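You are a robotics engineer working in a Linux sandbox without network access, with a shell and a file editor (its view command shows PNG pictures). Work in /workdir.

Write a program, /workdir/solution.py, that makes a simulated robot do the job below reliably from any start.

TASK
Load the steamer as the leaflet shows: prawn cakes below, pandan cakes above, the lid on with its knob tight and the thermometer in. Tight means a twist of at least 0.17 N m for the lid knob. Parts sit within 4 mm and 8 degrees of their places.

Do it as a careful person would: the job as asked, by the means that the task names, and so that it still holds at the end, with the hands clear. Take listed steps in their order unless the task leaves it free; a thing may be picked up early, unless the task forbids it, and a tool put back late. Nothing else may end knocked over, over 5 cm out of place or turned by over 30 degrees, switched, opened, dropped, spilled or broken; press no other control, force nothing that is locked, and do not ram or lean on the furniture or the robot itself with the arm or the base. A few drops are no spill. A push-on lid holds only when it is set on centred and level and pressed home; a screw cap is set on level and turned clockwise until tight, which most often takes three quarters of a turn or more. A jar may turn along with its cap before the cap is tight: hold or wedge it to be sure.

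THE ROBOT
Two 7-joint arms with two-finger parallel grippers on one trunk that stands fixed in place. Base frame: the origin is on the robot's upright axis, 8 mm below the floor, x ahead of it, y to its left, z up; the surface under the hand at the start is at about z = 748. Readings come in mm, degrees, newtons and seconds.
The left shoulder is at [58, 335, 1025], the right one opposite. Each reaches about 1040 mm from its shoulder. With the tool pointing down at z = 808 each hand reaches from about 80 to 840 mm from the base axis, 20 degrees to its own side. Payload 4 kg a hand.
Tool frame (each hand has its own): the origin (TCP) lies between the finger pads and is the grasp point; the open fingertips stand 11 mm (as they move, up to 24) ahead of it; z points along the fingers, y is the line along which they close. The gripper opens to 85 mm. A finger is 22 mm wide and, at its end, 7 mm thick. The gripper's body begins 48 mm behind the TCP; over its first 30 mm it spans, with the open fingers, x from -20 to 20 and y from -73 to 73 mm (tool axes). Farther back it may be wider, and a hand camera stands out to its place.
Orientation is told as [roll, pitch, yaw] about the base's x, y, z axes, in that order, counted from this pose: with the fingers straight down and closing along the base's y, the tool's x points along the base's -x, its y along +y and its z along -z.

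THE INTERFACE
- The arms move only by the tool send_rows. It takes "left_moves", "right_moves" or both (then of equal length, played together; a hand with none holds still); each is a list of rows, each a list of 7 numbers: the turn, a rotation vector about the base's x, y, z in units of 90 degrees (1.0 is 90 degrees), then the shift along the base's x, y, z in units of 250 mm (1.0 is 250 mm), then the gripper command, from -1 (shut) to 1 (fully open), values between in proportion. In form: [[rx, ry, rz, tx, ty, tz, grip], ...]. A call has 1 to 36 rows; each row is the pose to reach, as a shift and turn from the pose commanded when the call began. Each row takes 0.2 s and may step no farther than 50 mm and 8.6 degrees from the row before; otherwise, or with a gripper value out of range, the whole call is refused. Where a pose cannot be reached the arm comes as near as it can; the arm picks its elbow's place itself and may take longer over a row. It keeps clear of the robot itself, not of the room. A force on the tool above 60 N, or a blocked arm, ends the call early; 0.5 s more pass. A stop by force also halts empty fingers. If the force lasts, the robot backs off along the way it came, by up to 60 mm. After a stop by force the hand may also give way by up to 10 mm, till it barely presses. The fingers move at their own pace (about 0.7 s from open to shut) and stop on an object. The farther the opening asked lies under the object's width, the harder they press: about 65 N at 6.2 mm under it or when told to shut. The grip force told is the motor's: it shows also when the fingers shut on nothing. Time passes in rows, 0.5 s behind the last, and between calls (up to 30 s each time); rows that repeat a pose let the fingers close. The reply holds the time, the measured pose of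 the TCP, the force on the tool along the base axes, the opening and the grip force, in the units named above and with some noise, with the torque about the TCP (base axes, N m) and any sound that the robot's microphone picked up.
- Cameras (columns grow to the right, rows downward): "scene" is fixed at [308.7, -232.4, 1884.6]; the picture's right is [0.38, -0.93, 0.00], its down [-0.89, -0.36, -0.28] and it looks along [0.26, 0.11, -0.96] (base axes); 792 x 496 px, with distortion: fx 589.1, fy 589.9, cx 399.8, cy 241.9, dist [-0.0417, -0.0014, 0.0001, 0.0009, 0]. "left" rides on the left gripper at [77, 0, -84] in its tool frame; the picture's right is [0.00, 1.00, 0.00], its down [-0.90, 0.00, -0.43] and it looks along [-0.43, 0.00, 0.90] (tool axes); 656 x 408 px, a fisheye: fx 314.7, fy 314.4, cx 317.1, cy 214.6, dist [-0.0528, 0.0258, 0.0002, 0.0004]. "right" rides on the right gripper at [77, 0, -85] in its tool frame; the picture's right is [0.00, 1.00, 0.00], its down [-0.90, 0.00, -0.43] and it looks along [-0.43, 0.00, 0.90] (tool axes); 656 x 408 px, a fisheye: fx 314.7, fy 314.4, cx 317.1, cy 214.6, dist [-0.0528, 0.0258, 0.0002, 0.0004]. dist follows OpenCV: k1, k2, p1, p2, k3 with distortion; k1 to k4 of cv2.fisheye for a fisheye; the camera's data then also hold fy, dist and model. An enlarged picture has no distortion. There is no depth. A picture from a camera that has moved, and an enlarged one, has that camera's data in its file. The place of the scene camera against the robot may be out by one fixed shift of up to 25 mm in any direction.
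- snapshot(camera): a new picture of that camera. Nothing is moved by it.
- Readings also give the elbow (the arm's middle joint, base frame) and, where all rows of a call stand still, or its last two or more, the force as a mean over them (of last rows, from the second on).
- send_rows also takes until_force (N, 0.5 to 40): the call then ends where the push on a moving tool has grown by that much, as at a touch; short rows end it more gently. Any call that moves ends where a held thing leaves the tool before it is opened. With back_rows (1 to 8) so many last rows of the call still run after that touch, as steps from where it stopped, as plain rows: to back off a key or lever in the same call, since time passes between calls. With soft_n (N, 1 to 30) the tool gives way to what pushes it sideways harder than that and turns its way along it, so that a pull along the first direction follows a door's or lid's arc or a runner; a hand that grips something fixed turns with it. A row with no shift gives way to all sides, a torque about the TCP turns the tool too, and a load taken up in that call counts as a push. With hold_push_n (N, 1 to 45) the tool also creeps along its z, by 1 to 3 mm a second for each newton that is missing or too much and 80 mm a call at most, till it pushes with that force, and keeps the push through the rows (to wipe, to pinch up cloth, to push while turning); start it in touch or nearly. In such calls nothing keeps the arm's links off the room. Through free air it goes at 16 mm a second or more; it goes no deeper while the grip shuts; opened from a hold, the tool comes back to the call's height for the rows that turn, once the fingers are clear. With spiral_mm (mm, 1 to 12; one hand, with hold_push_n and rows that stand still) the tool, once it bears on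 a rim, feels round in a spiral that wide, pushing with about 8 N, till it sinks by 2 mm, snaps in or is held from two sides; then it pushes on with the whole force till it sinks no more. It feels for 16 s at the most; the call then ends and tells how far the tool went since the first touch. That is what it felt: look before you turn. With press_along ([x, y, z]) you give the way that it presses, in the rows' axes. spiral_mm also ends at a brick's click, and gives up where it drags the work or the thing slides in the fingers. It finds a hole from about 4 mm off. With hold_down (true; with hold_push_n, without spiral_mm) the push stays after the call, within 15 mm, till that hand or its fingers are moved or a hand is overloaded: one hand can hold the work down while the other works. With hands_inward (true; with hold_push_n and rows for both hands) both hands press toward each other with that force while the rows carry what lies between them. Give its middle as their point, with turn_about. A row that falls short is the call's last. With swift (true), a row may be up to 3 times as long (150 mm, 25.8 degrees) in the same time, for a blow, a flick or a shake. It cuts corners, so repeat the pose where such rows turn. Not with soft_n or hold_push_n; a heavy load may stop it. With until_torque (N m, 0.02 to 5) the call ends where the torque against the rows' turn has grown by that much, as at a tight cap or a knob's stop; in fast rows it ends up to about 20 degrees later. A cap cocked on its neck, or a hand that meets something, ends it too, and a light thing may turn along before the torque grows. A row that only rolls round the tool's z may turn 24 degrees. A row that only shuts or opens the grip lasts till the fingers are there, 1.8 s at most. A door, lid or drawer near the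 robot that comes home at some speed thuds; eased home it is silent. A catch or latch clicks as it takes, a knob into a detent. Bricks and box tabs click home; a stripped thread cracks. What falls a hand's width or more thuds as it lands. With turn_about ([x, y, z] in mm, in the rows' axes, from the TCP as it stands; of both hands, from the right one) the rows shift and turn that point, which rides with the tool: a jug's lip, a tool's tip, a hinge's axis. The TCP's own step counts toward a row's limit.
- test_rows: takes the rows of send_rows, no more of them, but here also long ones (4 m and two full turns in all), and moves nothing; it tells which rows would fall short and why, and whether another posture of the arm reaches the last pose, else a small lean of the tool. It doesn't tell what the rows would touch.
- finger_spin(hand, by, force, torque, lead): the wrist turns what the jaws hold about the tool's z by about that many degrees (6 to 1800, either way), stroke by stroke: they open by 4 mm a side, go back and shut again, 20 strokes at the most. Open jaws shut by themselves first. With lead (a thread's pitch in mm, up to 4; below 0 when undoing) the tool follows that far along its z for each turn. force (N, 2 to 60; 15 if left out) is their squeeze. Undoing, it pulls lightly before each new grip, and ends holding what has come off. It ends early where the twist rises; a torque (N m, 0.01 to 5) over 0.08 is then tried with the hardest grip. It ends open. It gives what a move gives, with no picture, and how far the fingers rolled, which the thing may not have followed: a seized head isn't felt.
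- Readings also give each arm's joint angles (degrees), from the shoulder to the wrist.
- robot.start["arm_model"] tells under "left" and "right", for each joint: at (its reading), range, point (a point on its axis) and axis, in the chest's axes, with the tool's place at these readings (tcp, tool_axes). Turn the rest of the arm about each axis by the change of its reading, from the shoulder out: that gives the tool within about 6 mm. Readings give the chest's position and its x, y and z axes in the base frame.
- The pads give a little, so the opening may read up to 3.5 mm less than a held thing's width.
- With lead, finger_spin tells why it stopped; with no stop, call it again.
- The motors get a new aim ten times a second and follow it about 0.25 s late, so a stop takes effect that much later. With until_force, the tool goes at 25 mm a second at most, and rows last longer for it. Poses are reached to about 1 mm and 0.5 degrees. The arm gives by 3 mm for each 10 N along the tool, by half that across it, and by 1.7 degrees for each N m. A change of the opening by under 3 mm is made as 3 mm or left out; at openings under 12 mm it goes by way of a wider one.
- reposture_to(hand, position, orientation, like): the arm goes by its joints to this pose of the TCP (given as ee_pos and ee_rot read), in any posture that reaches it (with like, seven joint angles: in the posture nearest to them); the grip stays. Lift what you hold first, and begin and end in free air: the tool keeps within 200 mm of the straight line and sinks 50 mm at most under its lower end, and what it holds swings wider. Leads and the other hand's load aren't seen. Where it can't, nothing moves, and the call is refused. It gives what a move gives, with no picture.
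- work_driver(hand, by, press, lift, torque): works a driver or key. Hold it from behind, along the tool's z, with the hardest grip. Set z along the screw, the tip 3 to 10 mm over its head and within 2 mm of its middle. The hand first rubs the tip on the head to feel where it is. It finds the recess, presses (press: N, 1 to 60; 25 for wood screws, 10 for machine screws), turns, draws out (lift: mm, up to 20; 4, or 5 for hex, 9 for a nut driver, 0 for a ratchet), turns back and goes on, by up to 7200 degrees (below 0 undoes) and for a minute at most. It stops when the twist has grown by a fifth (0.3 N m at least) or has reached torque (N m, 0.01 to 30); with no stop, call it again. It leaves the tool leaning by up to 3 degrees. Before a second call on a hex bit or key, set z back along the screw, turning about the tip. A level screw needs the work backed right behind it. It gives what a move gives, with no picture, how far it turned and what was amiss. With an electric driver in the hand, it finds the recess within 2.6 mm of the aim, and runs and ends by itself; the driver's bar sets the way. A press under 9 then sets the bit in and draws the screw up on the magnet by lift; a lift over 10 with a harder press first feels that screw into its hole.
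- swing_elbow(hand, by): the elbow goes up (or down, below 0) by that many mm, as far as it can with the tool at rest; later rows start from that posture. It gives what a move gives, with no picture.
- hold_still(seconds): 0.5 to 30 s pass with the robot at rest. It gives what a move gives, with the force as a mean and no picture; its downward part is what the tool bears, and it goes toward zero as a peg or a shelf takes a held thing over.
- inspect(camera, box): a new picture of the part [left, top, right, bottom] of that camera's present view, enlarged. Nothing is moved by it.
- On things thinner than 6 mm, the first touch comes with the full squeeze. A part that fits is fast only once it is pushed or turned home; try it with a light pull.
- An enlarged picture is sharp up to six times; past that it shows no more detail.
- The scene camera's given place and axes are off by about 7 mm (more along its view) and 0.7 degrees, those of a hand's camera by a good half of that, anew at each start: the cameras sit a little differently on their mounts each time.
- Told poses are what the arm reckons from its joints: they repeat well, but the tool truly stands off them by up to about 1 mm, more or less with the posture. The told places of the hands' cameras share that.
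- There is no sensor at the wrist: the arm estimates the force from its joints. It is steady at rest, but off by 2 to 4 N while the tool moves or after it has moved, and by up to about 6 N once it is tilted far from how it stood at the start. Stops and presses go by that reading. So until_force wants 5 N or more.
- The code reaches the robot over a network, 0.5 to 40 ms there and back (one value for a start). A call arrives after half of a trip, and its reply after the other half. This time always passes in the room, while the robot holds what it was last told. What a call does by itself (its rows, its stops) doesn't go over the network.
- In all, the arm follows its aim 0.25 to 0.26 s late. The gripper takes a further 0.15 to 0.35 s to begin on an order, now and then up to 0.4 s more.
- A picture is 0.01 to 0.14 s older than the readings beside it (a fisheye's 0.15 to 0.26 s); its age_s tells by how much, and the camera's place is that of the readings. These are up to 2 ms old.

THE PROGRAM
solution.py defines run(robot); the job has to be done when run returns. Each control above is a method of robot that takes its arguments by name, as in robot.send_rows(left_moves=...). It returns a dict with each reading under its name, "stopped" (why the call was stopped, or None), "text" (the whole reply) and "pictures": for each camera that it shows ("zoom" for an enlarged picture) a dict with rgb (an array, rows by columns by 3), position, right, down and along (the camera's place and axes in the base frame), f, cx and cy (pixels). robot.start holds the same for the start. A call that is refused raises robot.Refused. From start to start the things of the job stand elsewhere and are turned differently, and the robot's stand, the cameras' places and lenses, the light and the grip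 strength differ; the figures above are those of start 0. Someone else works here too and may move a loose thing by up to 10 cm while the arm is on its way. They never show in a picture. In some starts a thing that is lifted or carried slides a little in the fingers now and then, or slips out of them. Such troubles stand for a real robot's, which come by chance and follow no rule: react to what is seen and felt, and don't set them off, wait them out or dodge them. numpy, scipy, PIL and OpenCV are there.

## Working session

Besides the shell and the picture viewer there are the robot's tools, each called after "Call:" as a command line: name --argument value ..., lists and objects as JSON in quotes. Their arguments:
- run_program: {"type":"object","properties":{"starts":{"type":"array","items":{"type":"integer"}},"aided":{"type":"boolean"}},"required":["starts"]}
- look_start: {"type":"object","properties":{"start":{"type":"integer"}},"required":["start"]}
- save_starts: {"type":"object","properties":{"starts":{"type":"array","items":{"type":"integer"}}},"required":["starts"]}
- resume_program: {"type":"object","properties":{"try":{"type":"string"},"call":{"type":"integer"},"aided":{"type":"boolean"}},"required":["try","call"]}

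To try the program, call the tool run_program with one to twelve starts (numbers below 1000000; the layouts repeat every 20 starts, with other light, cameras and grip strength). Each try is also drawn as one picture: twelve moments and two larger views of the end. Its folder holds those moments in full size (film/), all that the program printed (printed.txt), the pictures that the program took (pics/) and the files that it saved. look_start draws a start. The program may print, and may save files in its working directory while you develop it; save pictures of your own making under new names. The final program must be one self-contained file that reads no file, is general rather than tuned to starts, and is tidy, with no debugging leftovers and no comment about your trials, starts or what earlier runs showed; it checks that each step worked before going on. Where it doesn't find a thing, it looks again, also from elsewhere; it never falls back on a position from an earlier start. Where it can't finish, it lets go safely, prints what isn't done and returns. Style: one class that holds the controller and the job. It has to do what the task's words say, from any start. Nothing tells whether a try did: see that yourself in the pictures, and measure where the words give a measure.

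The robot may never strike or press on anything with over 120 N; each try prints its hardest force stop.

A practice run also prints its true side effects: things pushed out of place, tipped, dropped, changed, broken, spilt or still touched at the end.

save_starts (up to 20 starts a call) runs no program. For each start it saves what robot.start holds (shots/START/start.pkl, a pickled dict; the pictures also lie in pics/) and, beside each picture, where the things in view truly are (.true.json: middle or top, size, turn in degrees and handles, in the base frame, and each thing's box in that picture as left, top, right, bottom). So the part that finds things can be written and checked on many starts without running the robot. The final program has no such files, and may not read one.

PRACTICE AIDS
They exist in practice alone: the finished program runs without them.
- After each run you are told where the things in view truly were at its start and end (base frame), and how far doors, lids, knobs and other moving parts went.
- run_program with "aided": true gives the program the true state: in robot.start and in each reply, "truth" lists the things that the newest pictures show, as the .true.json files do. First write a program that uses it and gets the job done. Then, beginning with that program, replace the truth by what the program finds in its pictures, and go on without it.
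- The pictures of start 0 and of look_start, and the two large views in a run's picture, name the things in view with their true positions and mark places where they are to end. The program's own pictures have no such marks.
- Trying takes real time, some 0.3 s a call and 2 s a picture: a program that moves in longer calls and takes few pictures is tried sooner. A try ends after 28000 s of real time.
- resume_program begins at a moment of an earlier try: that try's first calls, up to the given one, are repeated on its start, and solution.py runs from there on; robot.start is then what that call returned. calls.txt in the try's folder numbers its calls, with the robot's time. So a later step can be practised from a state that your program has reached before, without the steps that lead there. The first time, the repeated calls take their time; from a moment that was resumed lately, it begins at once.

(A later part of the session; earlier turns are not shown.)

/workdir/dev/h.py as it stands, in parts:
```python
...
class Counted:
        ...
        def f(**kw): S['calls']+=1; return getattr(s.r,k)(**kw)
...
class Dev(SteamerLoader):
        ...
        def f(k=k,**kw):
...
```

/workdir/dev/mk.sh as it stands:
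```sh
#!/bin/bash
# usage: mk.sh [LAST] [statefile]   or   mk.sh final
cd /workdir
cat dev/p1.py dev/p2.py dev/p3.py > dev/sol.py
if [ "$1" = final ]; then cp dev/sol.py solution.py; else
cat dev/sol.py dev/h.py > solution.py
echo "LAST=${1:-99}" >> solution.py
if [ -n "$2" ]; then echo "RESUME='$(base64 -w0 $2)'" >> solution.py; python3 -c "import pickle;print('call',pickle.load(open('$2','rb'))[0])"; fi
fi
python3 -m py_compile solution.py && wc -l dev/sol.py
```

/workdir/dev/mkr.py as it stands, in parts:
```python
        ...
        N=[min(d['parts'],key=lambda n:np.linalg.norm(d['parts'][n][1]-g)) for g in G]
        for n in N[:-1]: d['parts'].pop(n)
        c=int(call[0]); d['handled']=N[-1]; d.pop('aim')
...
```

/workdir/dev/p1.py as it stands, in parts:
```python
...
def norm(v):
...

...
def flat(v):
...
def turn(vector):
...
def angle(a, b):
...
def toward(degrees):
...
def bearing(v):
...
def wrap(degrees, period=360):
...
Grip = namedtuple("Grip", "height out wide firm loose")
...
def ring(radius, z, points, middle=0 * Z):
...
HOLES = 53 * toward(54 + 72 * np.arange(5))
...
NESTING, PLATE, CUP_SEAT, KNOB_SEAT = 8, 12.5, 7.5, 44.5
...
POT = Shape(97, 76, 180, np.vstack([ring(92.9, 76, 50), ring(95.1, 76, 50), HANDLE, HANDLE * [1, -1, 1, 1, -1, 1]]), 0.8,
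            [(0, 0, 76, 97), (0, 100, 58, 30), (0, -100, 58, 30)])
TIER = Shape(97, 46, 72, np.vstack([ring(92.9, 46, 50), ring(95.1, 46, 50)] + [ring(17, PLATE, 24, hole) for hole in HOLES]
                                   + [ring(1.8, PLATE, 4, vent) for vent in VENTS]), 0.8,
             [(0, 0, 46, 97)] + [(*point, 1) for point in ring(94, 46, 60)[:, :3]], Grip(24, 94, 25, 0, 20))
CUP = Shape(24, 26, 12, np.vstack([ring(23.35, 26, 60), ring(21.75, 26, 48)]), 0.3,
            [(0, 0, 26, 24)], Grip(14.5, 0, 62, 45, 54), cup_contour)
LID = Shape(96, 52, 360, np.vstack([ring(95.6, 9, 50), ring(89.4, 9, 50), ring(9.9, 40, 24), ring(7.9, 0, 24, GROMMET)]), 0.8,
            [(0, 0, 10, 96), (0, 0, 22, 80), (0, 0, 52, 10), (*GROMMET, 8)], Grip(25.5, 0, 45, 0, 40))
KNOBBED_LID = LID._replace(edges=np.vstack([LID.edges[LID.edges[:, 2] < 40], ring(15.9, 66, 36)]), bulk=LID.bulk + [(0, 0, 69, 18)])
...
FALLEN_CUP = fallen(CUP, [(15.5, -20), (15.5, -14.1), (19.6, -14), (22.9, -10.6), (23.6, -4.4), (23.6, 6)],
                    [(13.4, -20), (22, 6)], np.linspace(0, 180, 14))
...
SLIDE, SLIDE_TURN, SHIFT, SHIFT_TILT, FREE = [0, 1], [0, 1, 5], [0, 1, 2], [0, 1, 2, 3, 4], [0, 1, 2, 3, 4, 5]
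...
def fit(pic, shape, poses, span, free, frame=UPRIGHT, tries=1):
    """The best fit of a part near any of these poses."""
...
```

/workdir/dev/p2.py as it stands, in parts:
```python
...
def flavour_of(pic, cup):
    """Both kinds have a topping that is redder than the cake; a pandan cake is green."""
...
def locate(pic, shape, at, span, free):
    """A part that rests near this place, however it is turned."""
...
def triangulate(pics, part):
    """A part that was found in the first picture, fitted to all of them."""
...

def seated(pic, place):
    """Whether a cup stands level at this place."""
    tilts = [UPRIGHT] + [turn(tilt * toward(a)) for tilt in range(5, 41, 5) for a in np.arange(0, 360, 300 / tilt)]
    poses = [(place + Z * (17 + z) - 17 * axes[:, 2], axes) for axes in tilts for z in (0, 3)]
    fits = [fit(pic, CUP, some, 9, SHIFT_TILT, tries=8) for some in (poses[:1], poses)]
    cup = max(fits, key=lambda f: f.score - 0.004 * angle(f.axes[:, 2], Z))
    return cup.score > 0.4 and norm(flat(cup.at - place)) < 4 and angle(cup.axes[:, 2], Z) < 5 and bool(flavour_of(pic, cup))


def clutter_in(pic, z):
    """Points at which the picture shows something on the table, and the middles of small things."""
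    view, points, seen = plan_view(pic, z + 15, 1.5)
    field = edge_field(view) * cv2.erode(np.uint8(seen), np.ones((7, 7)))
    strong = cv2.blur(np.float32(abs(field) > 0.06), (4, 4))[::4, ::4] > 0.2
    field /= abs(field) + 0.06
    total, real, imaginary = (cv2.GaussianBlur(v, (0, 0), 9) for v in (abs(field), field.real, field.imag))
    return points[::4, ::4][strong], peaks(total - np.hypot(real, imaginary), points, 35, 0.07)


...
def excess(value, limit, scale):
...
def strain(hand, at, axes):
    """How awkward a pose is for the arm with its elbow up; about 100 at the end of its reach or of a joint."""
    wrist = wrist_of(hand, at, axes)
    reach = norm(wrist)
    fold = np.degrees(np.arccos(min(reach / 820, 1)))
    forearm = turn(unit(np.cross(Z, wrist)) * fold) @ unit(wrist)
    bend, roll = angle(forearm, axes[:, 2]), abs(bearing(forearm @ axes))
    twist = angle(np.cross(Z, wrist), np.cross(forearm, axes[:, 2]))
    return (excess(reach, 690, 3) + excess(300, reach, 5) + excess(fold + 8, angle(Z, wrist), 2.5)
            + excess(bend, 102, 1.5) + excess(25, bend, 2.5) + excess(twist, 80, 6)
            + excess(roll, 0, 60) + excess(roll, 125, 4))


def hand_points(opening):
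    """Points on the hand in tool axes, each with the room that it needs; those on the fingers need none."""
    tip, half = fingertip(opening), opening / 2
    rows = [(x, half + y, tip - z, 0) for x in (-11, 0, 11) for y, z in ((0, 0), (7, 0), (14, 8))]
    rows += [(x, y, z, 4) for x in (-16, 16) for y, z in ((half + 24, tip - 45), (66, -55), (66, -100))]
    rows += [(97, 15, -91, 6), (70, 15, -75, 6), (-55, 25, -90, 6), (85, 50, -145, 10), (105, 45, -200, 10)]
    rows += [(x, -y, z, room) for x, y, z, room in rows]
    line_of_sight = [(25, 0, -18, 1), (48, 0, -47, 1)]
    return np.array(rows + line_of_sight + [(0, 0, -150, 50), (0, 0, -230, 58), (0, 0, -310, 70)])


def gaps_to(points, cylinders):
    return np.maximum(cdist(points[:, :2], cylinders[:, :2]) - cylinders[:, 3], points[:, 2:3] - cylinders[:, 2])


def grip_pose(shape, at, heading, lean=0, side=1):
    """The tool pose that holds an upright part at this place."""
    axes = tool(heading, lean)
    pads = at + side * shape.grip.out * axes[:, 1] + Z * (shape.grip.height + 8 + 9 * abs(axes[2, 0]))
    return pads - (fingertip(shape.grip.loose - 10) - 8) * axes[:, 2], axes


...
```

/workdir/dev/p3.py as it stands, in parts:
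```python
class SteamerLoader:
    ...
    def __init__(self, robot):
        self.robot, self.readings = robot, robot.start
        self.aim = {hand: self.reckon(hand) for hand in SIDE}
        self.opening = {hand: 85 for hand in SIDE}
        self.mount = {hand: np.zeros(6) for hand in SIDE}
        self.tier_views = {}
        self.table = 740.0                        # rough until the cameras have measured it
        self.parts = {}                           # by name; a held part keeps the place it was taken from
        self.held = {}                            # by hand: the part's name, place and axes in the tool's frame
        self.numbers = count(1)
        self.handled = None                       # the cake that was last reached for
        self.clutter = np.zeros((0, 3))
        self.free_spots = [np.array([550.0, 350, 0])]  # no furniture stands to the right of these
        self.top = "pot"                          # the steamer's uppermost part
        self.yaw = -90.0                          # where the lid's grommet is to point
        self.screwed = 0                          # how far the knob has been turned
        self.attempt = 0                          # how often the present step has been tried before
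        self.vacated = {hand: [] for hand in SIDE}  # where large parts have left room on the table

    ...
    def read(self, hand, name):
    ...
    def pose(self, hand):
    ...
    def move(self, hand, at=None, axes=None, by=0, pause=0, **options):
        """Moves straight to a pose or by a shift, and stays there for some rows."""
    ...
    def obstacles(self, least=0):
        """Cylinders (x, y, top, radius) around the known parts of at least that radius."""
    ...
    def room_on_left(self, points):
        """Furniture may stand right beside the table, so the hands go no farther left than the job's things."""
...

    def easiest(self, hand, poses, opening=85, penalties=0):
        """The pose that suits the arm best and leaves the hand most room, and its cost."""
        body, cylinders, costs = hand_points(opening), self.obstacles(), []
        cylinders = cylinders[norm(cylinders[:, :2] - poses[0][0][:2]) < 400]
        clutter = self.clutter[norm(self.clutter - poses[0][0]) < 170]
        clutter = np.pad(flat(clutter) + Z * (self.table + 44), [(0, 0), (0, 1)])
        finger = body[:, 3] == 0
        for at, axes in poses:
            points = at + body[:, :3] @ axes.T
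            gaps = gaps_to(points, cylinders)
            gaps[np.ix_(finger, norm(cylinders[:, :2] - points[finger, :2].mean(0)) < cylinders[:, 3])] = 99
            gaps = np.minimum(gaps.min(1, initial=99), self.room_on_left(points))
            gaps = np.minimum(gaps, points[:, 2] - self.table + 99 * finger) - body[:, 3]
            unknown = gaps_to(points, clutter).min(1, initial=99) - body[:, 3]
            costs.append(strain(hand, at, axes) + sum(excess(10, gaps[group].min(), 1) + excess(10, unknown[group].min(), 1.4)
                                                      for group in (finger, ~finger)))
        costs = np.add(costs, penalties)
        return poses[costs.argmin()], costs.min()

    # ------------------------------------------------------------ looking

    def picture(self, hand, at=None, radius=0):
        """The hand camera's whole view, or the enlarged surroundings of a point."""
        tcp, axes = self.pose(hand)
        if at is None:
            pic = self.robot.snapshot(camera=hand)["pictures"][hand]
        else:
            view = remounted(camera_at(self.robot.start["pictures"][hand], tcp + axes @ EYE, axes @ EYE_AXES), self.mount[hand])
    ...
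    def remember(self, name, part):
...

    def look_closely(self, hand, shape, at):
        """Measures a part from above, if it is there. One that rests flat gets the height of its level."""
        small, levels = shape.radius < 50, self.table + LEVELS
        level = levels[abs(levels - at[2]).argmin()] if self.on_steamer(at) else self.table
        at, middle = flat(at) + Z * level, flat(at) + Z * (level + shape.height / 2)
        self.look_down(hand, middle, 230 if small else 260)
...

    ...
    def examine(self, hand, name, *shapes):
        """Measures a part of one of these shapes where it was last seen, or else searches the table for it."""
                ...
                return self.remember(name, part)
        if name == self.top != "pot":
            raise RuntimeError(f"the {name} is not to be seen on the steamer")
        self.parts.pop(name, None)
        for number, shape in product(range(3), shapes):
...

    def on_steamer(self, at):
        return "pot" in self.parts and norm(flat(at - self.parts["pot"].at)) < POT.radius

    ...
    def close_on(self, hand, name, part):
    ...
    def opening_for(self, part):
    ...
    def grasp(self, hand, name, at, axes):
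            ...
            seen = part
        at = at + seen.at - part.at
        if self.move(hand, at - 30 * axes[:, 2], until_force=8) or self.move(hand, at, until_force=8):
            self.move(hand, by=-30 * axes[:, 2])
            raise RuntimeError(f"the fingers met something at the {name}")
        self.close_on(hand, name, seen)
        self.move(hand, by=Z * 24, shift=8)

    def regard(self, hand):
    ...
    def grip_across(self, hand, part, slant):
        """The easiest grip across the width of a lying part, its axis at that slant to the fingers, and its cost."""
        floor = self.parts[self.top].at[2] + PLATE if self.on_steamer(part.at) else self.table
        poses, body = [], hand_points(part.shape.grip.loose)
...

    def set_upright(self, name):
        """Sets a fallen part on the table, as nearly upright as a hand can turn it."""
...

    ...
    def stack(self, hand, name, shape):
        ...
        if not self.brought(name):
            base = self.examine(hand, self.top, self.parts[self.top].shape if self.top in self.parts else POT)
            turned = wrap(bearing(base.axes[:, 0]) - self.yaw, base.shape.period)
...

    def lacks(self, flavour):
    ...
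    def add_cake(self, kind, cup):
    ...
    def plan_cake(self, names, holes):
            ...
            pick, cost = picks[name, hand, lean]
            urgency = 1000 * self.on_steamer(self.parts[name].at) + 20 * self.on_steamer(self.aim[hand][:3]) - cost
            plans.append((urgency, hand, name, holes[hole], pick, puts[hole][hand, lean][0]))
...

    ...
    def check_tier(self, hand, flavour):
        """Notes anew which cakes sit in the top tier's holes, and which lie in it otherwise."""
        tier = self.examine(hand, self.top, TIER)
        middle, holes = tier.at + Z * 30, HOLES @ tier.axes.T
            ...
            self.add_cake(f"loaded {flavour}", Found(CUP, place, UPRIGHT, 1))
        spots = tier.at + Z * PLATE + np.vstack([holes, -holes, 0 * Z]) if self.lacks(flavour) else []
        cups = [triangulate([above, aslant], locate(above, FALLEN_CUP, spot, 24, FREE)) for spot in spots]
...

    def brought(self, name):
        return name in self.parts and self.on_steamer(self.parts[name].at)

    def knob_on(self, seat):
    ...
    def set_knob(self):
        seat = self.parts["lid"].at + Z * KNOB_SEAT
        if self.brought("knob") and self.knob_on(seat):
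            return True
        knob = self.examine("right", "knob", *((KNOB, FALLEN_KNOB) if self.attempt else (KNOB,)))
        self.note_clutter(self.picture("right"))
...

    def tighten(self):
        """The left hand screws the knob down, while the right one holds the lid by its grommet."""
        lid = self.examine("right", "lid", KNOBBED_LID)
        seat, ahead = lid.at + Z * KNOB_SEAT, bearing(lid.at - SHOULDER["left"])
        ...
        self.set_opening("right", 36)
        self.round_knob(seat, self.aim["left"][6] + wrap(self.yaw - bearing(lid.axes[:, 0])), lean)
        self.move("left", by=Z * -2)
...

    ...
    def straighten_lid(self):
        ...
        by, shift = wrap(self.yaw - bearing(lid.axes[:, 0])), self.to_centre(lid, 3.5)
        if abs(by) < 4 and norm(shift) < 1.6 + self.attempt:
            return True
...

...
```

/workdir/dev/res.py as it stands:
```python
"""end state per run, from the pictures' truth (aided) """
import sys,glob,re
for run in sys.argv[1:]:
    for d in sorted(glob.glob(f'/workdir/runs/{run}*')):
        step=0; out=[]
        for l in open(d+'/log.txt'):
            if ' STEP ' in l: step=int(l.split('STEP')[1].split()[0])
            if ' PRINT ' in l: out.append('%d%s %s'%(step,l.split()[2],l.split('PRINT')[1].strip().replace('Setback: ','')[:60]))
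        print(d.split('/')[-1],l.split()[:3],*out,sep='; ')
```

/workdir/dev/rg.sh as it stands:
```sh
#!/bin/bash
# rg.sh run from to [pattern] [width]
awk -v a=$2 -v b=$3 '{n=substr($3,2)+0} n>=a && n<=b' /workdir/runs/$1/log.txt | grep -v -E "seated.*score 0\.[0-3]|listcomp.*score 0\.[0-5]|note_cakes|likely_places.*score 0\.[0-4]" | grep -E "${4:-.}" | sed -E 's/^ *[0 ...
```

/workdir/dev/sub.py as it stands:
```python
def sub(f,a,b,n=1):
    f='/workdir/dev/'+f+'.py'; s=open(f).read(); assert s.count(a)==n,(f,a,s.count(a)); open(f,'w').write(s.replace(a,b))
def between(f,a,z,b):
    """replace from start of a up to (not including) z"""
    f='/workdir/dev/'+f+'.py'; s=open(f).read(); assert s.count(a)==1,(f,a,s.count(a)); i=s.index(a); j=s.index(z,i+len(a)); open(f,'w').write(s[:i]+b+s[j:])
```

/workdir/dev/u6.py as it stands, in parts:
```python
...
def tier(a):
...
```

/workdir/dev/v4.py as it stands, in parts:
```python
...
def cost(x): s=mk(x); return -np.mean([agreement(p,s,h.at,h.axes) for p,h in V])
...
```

```bash
cd /workdir/dev && for f in p1 p2 p3; do cp $f.py ${f}_v4.py; done && cat > ed.py <<'E'
from sub import *
sub('p1','''             [(0, 0, 46, 97)] + [(*point, 1) for point in ring(94, 46, 60)[:, :3]], Grip(24, 94, 25, 0, 20))''','''             [(0, 0, 46, 97)], Grip(24, 94, 25, 0, 20))''')
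between('p2','def seated(pic, place):','def clutter_in','''def cup_in_hole(pic, place):
    """The cup at this place, which may have caught on the hole's edge."""
    tilts = [UPRIGHT] + [turn(tilt * toward(a)) for tilt in range(5, 41, 5) for a in np.arange(0, 360, 300 / tilt)]
    poses = [(place + Z * (17 + z) - 17 * axes[:, 2], axes) for axes in tilts for z in (0, 3)]
    fits = [fit(pic, CUP, some, 9, SHIFT_TILT, tries=8) for some in (poses[:1], poses)]
    return max(fits, key=lambda f: f.score - 0.004 * angle(f.axes[:, 2], Z))


def seated(pic, place):
    cup = cup_in_hole(pic, place)
    return cup.score > 0.4 and norm(flat(cup.at - place)) < 4 and angle(cup.axes[:, 2], Z) < 5 and bool(flavour_of(pic, cup))


def strays_in(tier, above, aslant):
    """The cups that two pictures show in a tier, however they lie: first those on its plate, then those on others."""
    holes = HOLES @ tier.axes.T
    caught = [cup_in_hole(aslant, place) for place in tier.at + holes + Z * CUP_SEAT]
    caught = [cup._replace(shape=FALLEN_CUP, at=cup.at - FALLEN_CUP.height * cup.axes[:, 2]) for cup in caught]
    for height in (PLATE, PLATE + 18):
        spots = tier.at + Z * height + np.vstack([holes, -holes, 0 * Z])
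        cups = caught + [locate(above, FALLEN_CUP, spot, 24, FREE) for spot in spots]
        cups = [triangulate([above, aslant], cup) for cup in cups]
        yield from sorted((cup for cup in cups if cup.score > 0.55), key=lambda f: -f.score)


''')
sub('p2','''            + excess(roll, 0, 60) + excess(roll, 125, 4))''','''            + excess(roll, 0, 60) + excess(roll, 125, 4) + excess(elbow_out, 0.4, 0.025))''')
sub('p2','''    return (excess(reach, 690, 3)''','''    elbow_out = -axes[1, 2] * (hand == "left")    # pointing right swings that elbow toward the furniture
    return (excess(reach, 690, 3)''')
sub('p2','''for y, z in ((0, 0), (7, 0), (14, 8))]''','''for y, z in ((0, 0), (7, 0), (14, 8), (14, 20), (17, 32))]''')
between('p2','def gaps_to(','def grip_pose','''def gaps_to(points, cylinders, side=1):
    """How far points are from each cylinder; with side -1, from its wall as seen from within."""
    across = cdist(points[:, :2], cylinders[:, :2]) - cylinders[:, 3]
    return np.maximum(side * across, points[:, 2:3] - cylinders[:, 2])


def alike(pose, other):
    """Whether two tool poses put the fingers at much the same places."""
    return norm(pose[0] - other[0]) < 15 and (abs((pose[1] * other[1]).sum(0)) > 0.98).all()


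''')
between('p3','    def easiest(self','    # ------------------------------------------------------------ looking','''    def easiest(self, hand, poses, opening=85, penalties=0):
        """The pose that suits the arm best and leaves the hand most room, and its cost."""
        body, cylinders, costs = hand_points(opening), self.obstacles(), []
        cylinders = cylinders[norm(cylinders[:, :2] - poses[0][0][:2]) < 400]
        clutter = self.clutter[norm(self.clutter - poses[0][0]) < 170]
        clutter = np.pad(flat(clutter) + Z * (self.table + 44), [(0, 0), (0, 1)])
        finger = body[:, 3] == 0
        for at, axes in poses:
            points = at + body[:, :3] @ axes.T
            depth = cylinders[:, 3] - norm(cylinders[:, :2] - (at + 14 * axes[:, 2])[:2])
            entered = (depth > 12) & (cylinders[:, 3] == TIER.radius)
            gaps = gaps_to(points, cylinders)
            gaps[np.ix_(finger, depth > 0)] = 99
            gaps[:, entered] = gaps_to(points, cylinders[entered] - [0, 0, 0, 4], -1)
            gaps = np.minimum(gaps.min(1, initial=99), self.room_on_left(points))
            gaps = np.minimum(gaps, points[:, 2] - self.table + 99 * finger) - body[:, 3]
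            unknown = gaps_to(points, clutter).min(1, initial=99) - body[:, 3]
            cramp = sum(excess(10, gaps[group].min(), 1) + excess(10, unknown[group].min(), 1.4) for group in (finger, ~finger))
            failures = sum(alike((at, axes), pose) for pose in self.failed_grips)
            costs.append(strain(hand, at, axes) + cramp + excess(1, gaps.min(), 0.2) + 300 * failures)
        costs = np.add(costs, penalties)
        return poses[costs.argmin()], costs.min()

''')
sub('p3','''        self.clutter = np.zeros((0, 3))
''','''        self.failed_grips = []
        self.clutter = np.zeros((0, 3))
''')
between('p3','''        at = at + seen.at - part.at
        if self.move''','''        self.close_on(hand, name, seen)''','''        at, up = at + seen.at - part.at, upward(axes)
        self.failed_grips.append((at, axes))
        if self.move(hand, at + 30 * up, until_force=8) or self.move(hand, at, until_force=8):
            self.move(hand, by=30 * up)
            raise RuntimeError(f"the fingers met something at the {name}")
''')
sub('p3','''        self.close_on(hand, name, seen)
''','''        self.close_on(hand, name, seen)
        self.failed_grips.clear()
''')
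sub('p2','''def grip_pose(''','''def upward(axes):
    """The steepest way up that keeps a part between the fingers, per mm of rise."""
    up = Z - axes[2, 1] * axes[:, 1]
    return up / up[2]


def grip_pose(''')
between('p3','''        floor = self.parts[self.top].at[2] + PLATE if''','''    def set_upright''','''        floor, offsets = self.table, [0 * Z]
        if self.on_steamer(part.at):
            floor, offsets = self.parts[self.top].at[2] + PLATE, [X * x + Z * z for x in (0, -7, 7) for z in (0, 3)]
        poses, penalties, body = [], [], hand_points(part.shape.grip.loose)
        for roll, offset in product(range(0, 360, 6), offsets):
            axes = part.axes @ turn(Z * roll) @ turn(Y * -slant)
            at, lean = part.at - axes @ (14 * Z + offset), angle(axes[:, 2], -Z)
            if lean < 51 and abs(axes[2, 1]) < 0.45:
                lowest = (at + body[body[:, 3] == 0, :3] @ axes.T)[:, 2].min()
                poses.append((at + upward(axes) * max(0, floor + 3 - lowest), axes))
                penalties.append((lean / 12) ** 2 + (axes[2, 1] / 0.07) ** 2 + 3 * abs(offset).sum())
        return self.easiest(hand, poses, self.opening_for(part), penalties) if poses else (None, np.inf)

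''')
between('p3','''        spots = tier.at + Z * PLATE + np.vstack''','''    def brought''','''        strays = strays_in(tier, above, aslant)
        while self.lacks(flavour) and (cup := next(strays, None)):
            if all(norm(cup.at - place - Z * 20) > 19 for place in taken):
                taken.append(cup.at - Z * 20)
                self.add_cake(flavour, cup)

''')
sub('p3','''urgency = 1000 * self.on_steamer(self.parts[name].at) + 20 * self.on_steamer(self.aim[hand][:3]) - cost''','''urgency = 20 * self.on_steamer(self.aim[hand][:3]) - cost''')
# the steamer may have moved
sub('p3','''        if name == self.top != "pot":
            raise RuntimeError(f"the {name} is not to be seen on the steamer")
''','')
sub('p3','''    def on_steamer(self, at):''','''    def examine_top(self, hand, shape):
        """Measures the steamer's uppermost part. Where that has moved by more than its play, the rest has gone along."""
        if self.top == "pot":
            return self.examine(hand, "pot", POT)
        last = self.parts[self.top]
        if not (top := self.look_closely(hand, shape, last.at)):
            top = self.look_closely(hand, shape, locate(self.picture(hand), shape, last.at, 120, SLIDE_TURN).at, last.at[2])
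        if not top:
            raise RuntimeError(f"the {self.top} is not to be seen on the steamer")
        if norm(shift := flat(top.at - last.at)) > 6:
            self.parts.update({name: part._replace(at=part.at + shift) for name, part in self.parts.items() if self.on_steamer(part.at)})
        return self.remember(self.top, top)

    def on_steamer(self, at):''')
sub('p3','''    def look_closely(self, hand, shape, at):''','''    def look_closely(self, hand, shape, at, level=None):''')
sub('p3','''        level = levels[abs(levels - at[2]).argmin()] if self.on_steamer(at) else self.table''','''        level = level or (levels[abs(levels - at[2]).argmin()] if self.on_steamer(at) else self.table)''')
sub('p3','''self.examine(hand, self.top, self.parts[self.top].shape if self.top in self.parts else POT)''','''self.examine_top(hand, TIER)''')
sub('p3','''tier = self.examine(hand, self.top, TIER)''','''tier = self.examine_top(hand, TIER)''')
sub('p3','''self.examine("right", "lid", KNOBBED_LID)''','''self.examine_top("right", KNOBBED_LID)''',3)
sub('p3','''        seat = self.parts["lid"].at + Z * KNOB_SEAT
        if self.brought("knob") and self.knob_on(seat):
            return True
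''','''        lid = self.examine_top("right", LID) if self.attempt > self.brought("knob") else self.parts["lid"]
        seat = lid.at + Z * KNOB_SEAT
        if self.brought("knob") and self.knob_on(seat):
            return True
''')
sub('p3','''wrap(self.yaw - bearing(lid.axes[:, 0])), lean)''','''wrap(self.yaw - bearing(lid.axes[:, 0])) + 2, lean)''')
sub('p3','''        if abs(by) < 4 and norm(shift) < 1.6 + self.attempt:''','''        if abs(by) < 4 and norm(shift) < 1.6 + self.attempt and angle(lid.axes[:, 2], Z) < 2:''')
E
python3 ed.py && ./mk.sh
```

```text
1443 dev/sol.py
```

```bash
cd /workdir && python3 - <<'E'
s=open('dev/mkr.py').read()
s=s.replace("        for n in N[:-1]:","        N=list(dict.fromkeys(n for n,g in zip(N,G) if 'cake' in n and np.linalg.norm(d['parts'][n][1]-g)<15))\n        for n in N[:-1]:")
open('dev/mkr.py','w').write(s)
E
for r in 320 327 323 321 326; do echo $r $(grep DROP runs/047_start$r/log.txt | awk '{print $3,$5}'); done
```

```text
320 #87 prawn #118 prawn
327 #101 prawn
323 #81 prawn #127 prawn #291 pandan #341 pandan
321 #90 prawn #110 prawn #209 pandan #281 pandan #756 knob
326 #76 prawn #137 prawn #314 pandan #363 pandan #477 knob
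```

```bash
cd /workdir && python3 dev/mkr.py 047_start320:4:5:118 047_start327:4:5:101 047_start323:6:7:341 047_start321:6:7:281 047_start326:4:5:137 043_start308:4:5:100
```

```text
1443 dev/sol.py
047_start320 call 118 239.4
047_start327 call 101 184.6
047_start323 call 341 764.3
047_start321 call 281 582.2
047_start326 call 137 288.9
043_start308 call 100 184.2
/workdir/dev/mkr.py:17: DeprecationWarning: Pickle, copy, and deepcopy support will be removed from itertools in Python 3.14.
  open('/workdir/solution.py','a').write("RESUME='%s'\n"%base64.b64encode(pickle.dumps(R)).decode()+extra)
```

Call:
resume_program --try "047_start320" --call 118 --aided true

```text
start 320: the program ran to its end; ended at 473 s after 97 calls; force stops 0; side effects: none; picture: runs/048_start320/film.png
truly, at the start (base frame, mm): steamer pot middle [639.0, -21.0, 786.0], turned -94.0 degrees; steamer tier middle [719.0, 184.0, 771.0], turned -94.0 degrees; prawn rice cake middle [496.0, 289.0, 761.0], turned -134.0 degrees; prawn rice cake middle [708.0, 337.0, 761.0], turned -176.0 degrees; prawn rice cake middle [522.0, 420.0, 761.0], turned -156.0 degrees; prawn rice cake middle [577.0, 265.0, 761.0], turned -107.0 degrees; prawn rice cake middle [611.0, 401.0, 761.0], turned 155.0 degrees; steamer tier middle [696.0, -263.0, 771.0], turned -105.0 degrees; pandan rice cake middle [461.0, 48.0, 761.0], turned 47.0 degrees; pandan rice cake middle [538.0, 166.0, 761.0], turned -63.0 degrees; pandan rice cake middle [459.0, 141.0, 761.0], turned 2.0 degrees; pandan rice cake middle [453.0, -232.0, 761.0], turned -107.0 degrees; pandan rice cake middle [535.0, -274.0, 761.0], turned 101.0 degrees; steamer lid middle [522.0, -504.0, 774.0], turned 101.0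 degrees; thermometer middle [769.0, -535.0, 758.0], turned 55.0 degrees; lid knob middle [748.0, -431.0, 760.0], turned 15.0 degrees
truly, at the end (base frame, mm): steamer pot middle [639.0, -21.0, 786.0], turned -94.0 degrees; steamer tier middle [639.0, -21.0, 839.0], turned -94.0 degrees; prawn rice cake middle [587.0, -18.0, 836.0], turned -126.0 degrees; prawn rice cake middle [681.0, -56.0, 836.0], turned 144.0 degrees; prawn rice cake middle [685.0, 8.0, 836.0], turned 116.0 degrees; prawn rice cake middle [627.0, 30.0, 836.0], turned 130.0 degrees; prawn rice cake middle [620.0, -70.0, 836.0], turned -5.0 degrees; steamer tier middle [696.0, -263.0, 771.0], turned -105.0 degrees; pandan rice cake middle [461.0, 48.0, 761.0], turned 47.0 degrees; pandan rice cake middle [538.0, 166.0, 761.0], turned -63.0 degrees; pandan rice cake middle [459.0, 141.0, 761.0], turned 2.0 degrees; pandan rice cake middle [453.0, -232.0, 761.0], turned -107.0 degrees; pandan rice cake middle [535.0, -274.0, 761.0], turned 101.0 degrees; steamer lid middle [522.0, -504.0, 774.0], turned 101.0 degrees; thermometer middle [769.0, -535.0, 758.0], turned 55.0 degrees; lid knob middle [748.0, -431.0, 760.0], turned 15.0 degrees
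The steamer is loaded.
```

Call:
resume_program --try "047_start327" --call 101 --aided true

```text
start 327: the program ran to its end; ended at 387 s after 84 calls; force stops 0; side effects: none; picture: runs/049_start327/film.png
truly, at the start (base frame, mm): steamer pot middle [551.0, -3.0, 782.0], turned -94.0 degrees; steamer tier middle [703.0, 250.0, 767.0], turned -104.0 degrees; prawn rice cake middle [451.0, 358.0, 757.0], turned -83.0 degrees; prawn rice cake middle [464.0, 465.0, 757.0], turned 136.0 degrees; prawn rice cake middle [548.0, 364.0, 757.0], turned -103.0 degrees; prawn rice cake middle [560.0, 436.0, 757.0], turned -107.0 degrees; prawn rice cake middle [768.0, 409.0, 757.0], turned 23.0 degrees; steamer tier middle [666.0, -235.0, 767.0], turned -96.0 degrees; pandan rice cake middle [440.0, 251.0, 757.0], turned -170.0 degrees; pandan rice cake middle [486.0, 147.0, 757.0], turned 63.0 degrees; pandan rice cake middle [519.0, 274.0, 757.0], turned 101.0 degrees; pandan rice cake middle [471.0, -148.0, 757.0], turned -152.0 degrees; pandan rice cake middle [495.0, -251.0, 757.0], turned -178.0 degrees; steamer lid middle [473.0, -402.0, 770.0], turned -97.0 degrees; thermometer middle [681.0, -418.0, 765.0], turned 142.0 degrees; lid knob middle [808.0, -356.0, 756.0], turned 64.0 degrees
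truly, at the end (base frame, mm): steamer pot middle [551.0, -3.0, 782.0], turned -94.0 degrees; steamer tier middle [550.0, -3.0, 835.0], turned -167.0 degrees; prawn rice cake middle [592.0, -36.0, 832.0], turned -124.0 degrees; prawn rice cake middle [594.0, 25.0, 832.0], turned -133.0 degrees; prawn rice cake middle [497.0, 3.0, 832.0], turned -150.0 degrees; prawn rice cake middle [538.0, 49.0, 832.0], turned 3.0 degrees; prawn rice cake middle [530.0, -52.0, 832.0], turned 18.0 degrees; steamer tier middle [666.0, -235.0, 767.0], turned -96.0 degrees; pandan rice cake middle [440.0, 251.0, 757.0], turned -170.0 degrees; pandan rice cake middle [486.0, 147.0, 757.0], turned 63.0 degrees; pandan rice cake middle [519.0, 274.0, 757.0], turned 101.0 degrees; pandan rice cake middle [471.0, -148.0, 757.0], turned -152.0 degrees; pandan rice cake middle [495.0, -251.0, 757.0], turned -178.0 degrees; steamer lid middle [473.0, -402.0, 770.0], turned -97.0 degrees; thermometer middle [681.0, -418.0, 765.0], turned 142.0 degrees; lid knob middle [808.0, -356.0, 756.0], turned 64.0 degrees
The steamer is loaded.
```

Call:
resume_program --try "047_start323" --call 341 --aided true

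```text
start 323: the program ran to its end; ended at 920 s after 50 calls; force stops 0; side effects: none; picture: runs/050_start323/film.png
truly, at the start (base frame, mm): steamer pot middle [469.0, -3.0, 775.0], turned -87.0 degrees; steamer tier middle [538.0, 226.0, 760.0], turned -90.0 degrees; prawn rice cake middle [514.0, 403.0, 750.0], turned 6.0 degrees; prawn rice cake middle [380.0, 198.0, 750.0], turned 169.0 degrees; prawn rice cake middle [376.0, 477.0, 750.0], turned -29.0 degrees; prawn rice cake middle [341.0, 374.0, 750.0], turned 132.0 degrees; prawn rice cake middle [589.0, 377.0, 750.0], turned 4.0 degrees; steamer tier middle [538.0, -240.0, 760.0], turned -92.0 degrees; pandan rice cake middle [432.0, 383.0, 750.0], turned 56.0 degrees; pandan rice cake middle [291.0, 151.0, 750.0], turned 0.0 degrees; pandan rice cake middle [357.0, 279.0, 750.0], turned -161.0 degrees; pandan rice cake middle [336.0, -176.0, 750.0], turned 165.0 degrees; pandan rice cake middle [389.0, -251.0, 750.0], turned 0.0 degrees; steamer lid middle [380.0, -391.0, 763.0], turned -92.0 degrees; thermometer middle [412.0, -579.0, 747.0], turned 105.0 degrees; lid knob middle [713.0, -335.0, 749.0], turned -74.0 degrees
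truly, at the end (base frame, mm): steamer pot middle [469.0, -3.0, 775.0], turned -87.0 degrees; steamer tier middle [470.0, -1.0, 828.0], turned -87.0 degrees; prawn rice cake middle [457.0, -53.0, 825.0], turned -111.0 degrees; prawn rice cake middle [417.0, -3.0, 825.0], turned -140.0 degrees; prawn rice cake middle [511.0, 32.0, 825.0], turned 72.0 degrees; prawn rice cake middle [515.0, -30.0, 825.0], turned 132.0 degrees; prawn rice cake middle [451.0, 48.0, 825.0], turned -60.0 degrees; steamer tier middle [469.0, -1.0, 866.0], turned -87.0 degrees; pandan rice cake middle [513.0, -29.0, 863.0], turned 16.0 degrees; pandan rice cake middle [451.0, 49.0, 863.0], turned -34.0 degrees; pandan rice cake middle [416.0, -3.0, 863.0], turned 176.0 degrees; pandan rice cake middle [510.0, 34.0, 863.0], turned -179.0 degrees; pandan rice cake middle [454.0, -51.0, 863.0], turned 17.0 degrees; steamer lid middle [380.0, -391.0, 763.0], turned -92.0 degrees; thermometer middle [412.0, -579.0, 747.0], turned 105.0 degrees; lid knob middle [713.0, -335.0, 749.0], turned -74.0 degrees
The steamer is loaded.
```

Call:
resume_program --try "043_start308" --call 100 --aided true

```text
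start 308: the program ran to its end; ended at 500 s after 121 calls; force stops 0; side effects: none; picture: runs/051_start308/film.png
truly, at the start (base frame, mm): steamer pot middle [526.0, -107.0, 778.0], turned -92.0 degrees; steamer tier middle [650.0, 151.0, 763.0], turned -107.0 degrees; prawn rice cake middle [409.0, 288.0, 753.0], turned -92.0 degrees; prawn rice cake middle [389.0, 50.0, 753.0], turned 114.0 degrees; prawn rice cake middle [469.0, 217.0, 753.0], turned -80.0 degrees; prawn rice cake middle [551.0, 364.0, 753.0], turned 41.0 degrees; prawn rice cake middle [385.0, 219.0, 753.0], turned 22.0 degrees; steamer tier middle [605.0, -335.0, 763.0], turned -92.0 degrees; pandan rice cake middle [470.0, 58.0, 753.0], turned -103.0 degrees; pandan rice cake middle [398.0, 361.0, 753.0], turned 63.0 degrees; pandan rice cake middle [485.0, 129.0, 753.0], turned -104.0 degrees; pandan rice cake middle [346.0, -148.0, 753.0], turned 22.0 degrees; pandan rice cake middle [461.0, -279.0, 753.0], turned -27.0 degrees; steamer lid middle [455.0, -579.0, 766.0], turned -103.0 degrees; thermometer middle [650.0, -484.0, 750.0], turned 160.0 degrees; lid knob middle [372.0, -372.0, 752.0], turned -36.0 degrees
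truly, at the end (base frame, mm): steamer pot middle [526.0, -107.0, 778.0], turned -92.0 degrees; steamer tier middle [525.0, -107.0, 831.0], turned -164.0 degrees; prawn rice cake middle [568.0, -140.0, 828.0], turned -178.0 degrees; prawn rice cake middle [508.0, -157.0, 828.0], turned 28.0 degrees; prawn rice cake middle [511.0, -56.0, 828.0], turned -142.0 degrees; prawn rice cake middle [472.0, -105.0, 828.0], turned 122.0 degrees; prawn rice cake middle [569.0, -77.0, 828.0], turned 91.0 degrees; steamer tier middle [605.0, -335.0, 763.0], turned -92.0 degrees; pandan rice cake middle [470.0, 58.0, 753.0], turned -103.0 degrees; pandan rice cake middle [398.0, 361.0, 753.0], turned 63.0 degrees; pandan rice cake middle [485.0, 129.0, 753.0], turned -104.0 degrees; pandan rice cake middle [346.0, -148.0, 753.0], turned 22.0 degrees; pandan rice cake middle [461.0, -279.0, 753.0], turned -27.0 degrees; steamer lid middle [455.0, -579.0, 766.0], turned -103.0 degrees; thermometer middle [650.0, -484.0, 750.0], turned 160.0 degrees; lid knob middle [372.0, -372.0, 752.0], turned -36.0 degrees
Setback: the prawn cake 3 slipped out of the left hand
The steamer is loaded.
```

```bash
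cd /workdir; python3 dev/res.py 048 049 050 051
```

```text
048_start320; ['471', '473', '#215']; 5#215 The steamer is loaded.
049_start327; ['355', '387', '#185']; 5#185 The steamer is loaded.
050_start323; ['740', '920', '#391']; 7#391 The steamer is loaded.
051_start308; ['554', '500', '#221']; 4#156 the prawn cake 3 slipped out of the left hand; 5#221 The steamer is loaded.
```

```bash
cd /workdir && dev/mk.sh && tail -3 solution.py && dev/rg.sh 051_start308 146 157 "grasp|close_on|load_cake|PRINT" 190
```

```text
1443 dev/sol.py
    except Exception: log(traceback.format_exc()); raise
    log('END cpu',time.process_time())
LAST=99
#150 l travel<grasp [400 280.5 824.1] h48 l12 e [-0.1 -0.4 -0.4] 0.5 F [1.4 -0.7 2.4] M0.22 o 62.3 0.1 j [24 24 8 130 18 22 -81] 
#151 PIC 23 left grasp
#151 fit grasp cake [408.9 288.2 740.4] yaw -0.2 tilt 0.0 score 0.85 ERR [-0.1 0.2 0.4] yaw 0.0 ttilt 0
#152 l move<grasp [407 286.4 807.1] h48 l12 e [-0.1 0.2 -0.5] 0.5 F [0.2 -1.4 1.8] M0.15 o 62.3 0.1 j [23 27 9 130 19 19 -81] 
#153 l move<grasp [406.5 285.8 777.1] h48 l12 e [-0.6 -0.4 -0.5] 0.5 F [0.3 0 1.8] M0.07 o 62.3 0.1 j [25 32 11 131 20 12 -82] 
#155 l move<grasp [407.6 285.8 801.5] h48 l12 e [0.5 -0.4 -0.1] 0.5 F [0.3 -0.5 -1.1] M0.06 o 47.7 15.6 j [24 28 10 130 19 18 -81] 
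#156 l travel<load_cake [431.5 220.1 834.7] h35 l12 e [-133.4 358.2 -72.4] 74.4 F [1.9 -0.1 1.5] M0.01 o 45.2 0.1 j [26 26 2 122 20 28 -77] stopped in row 4 (left hand): the held thing left 
#156 PRINT Setback: the prawn cake 3 slipped out of the left hand
#156 TRACE ['persist', 'fill', 'load_cake', 'travel', 'play', 'play'] the prawn cake 3 slipped out of the left hand
```

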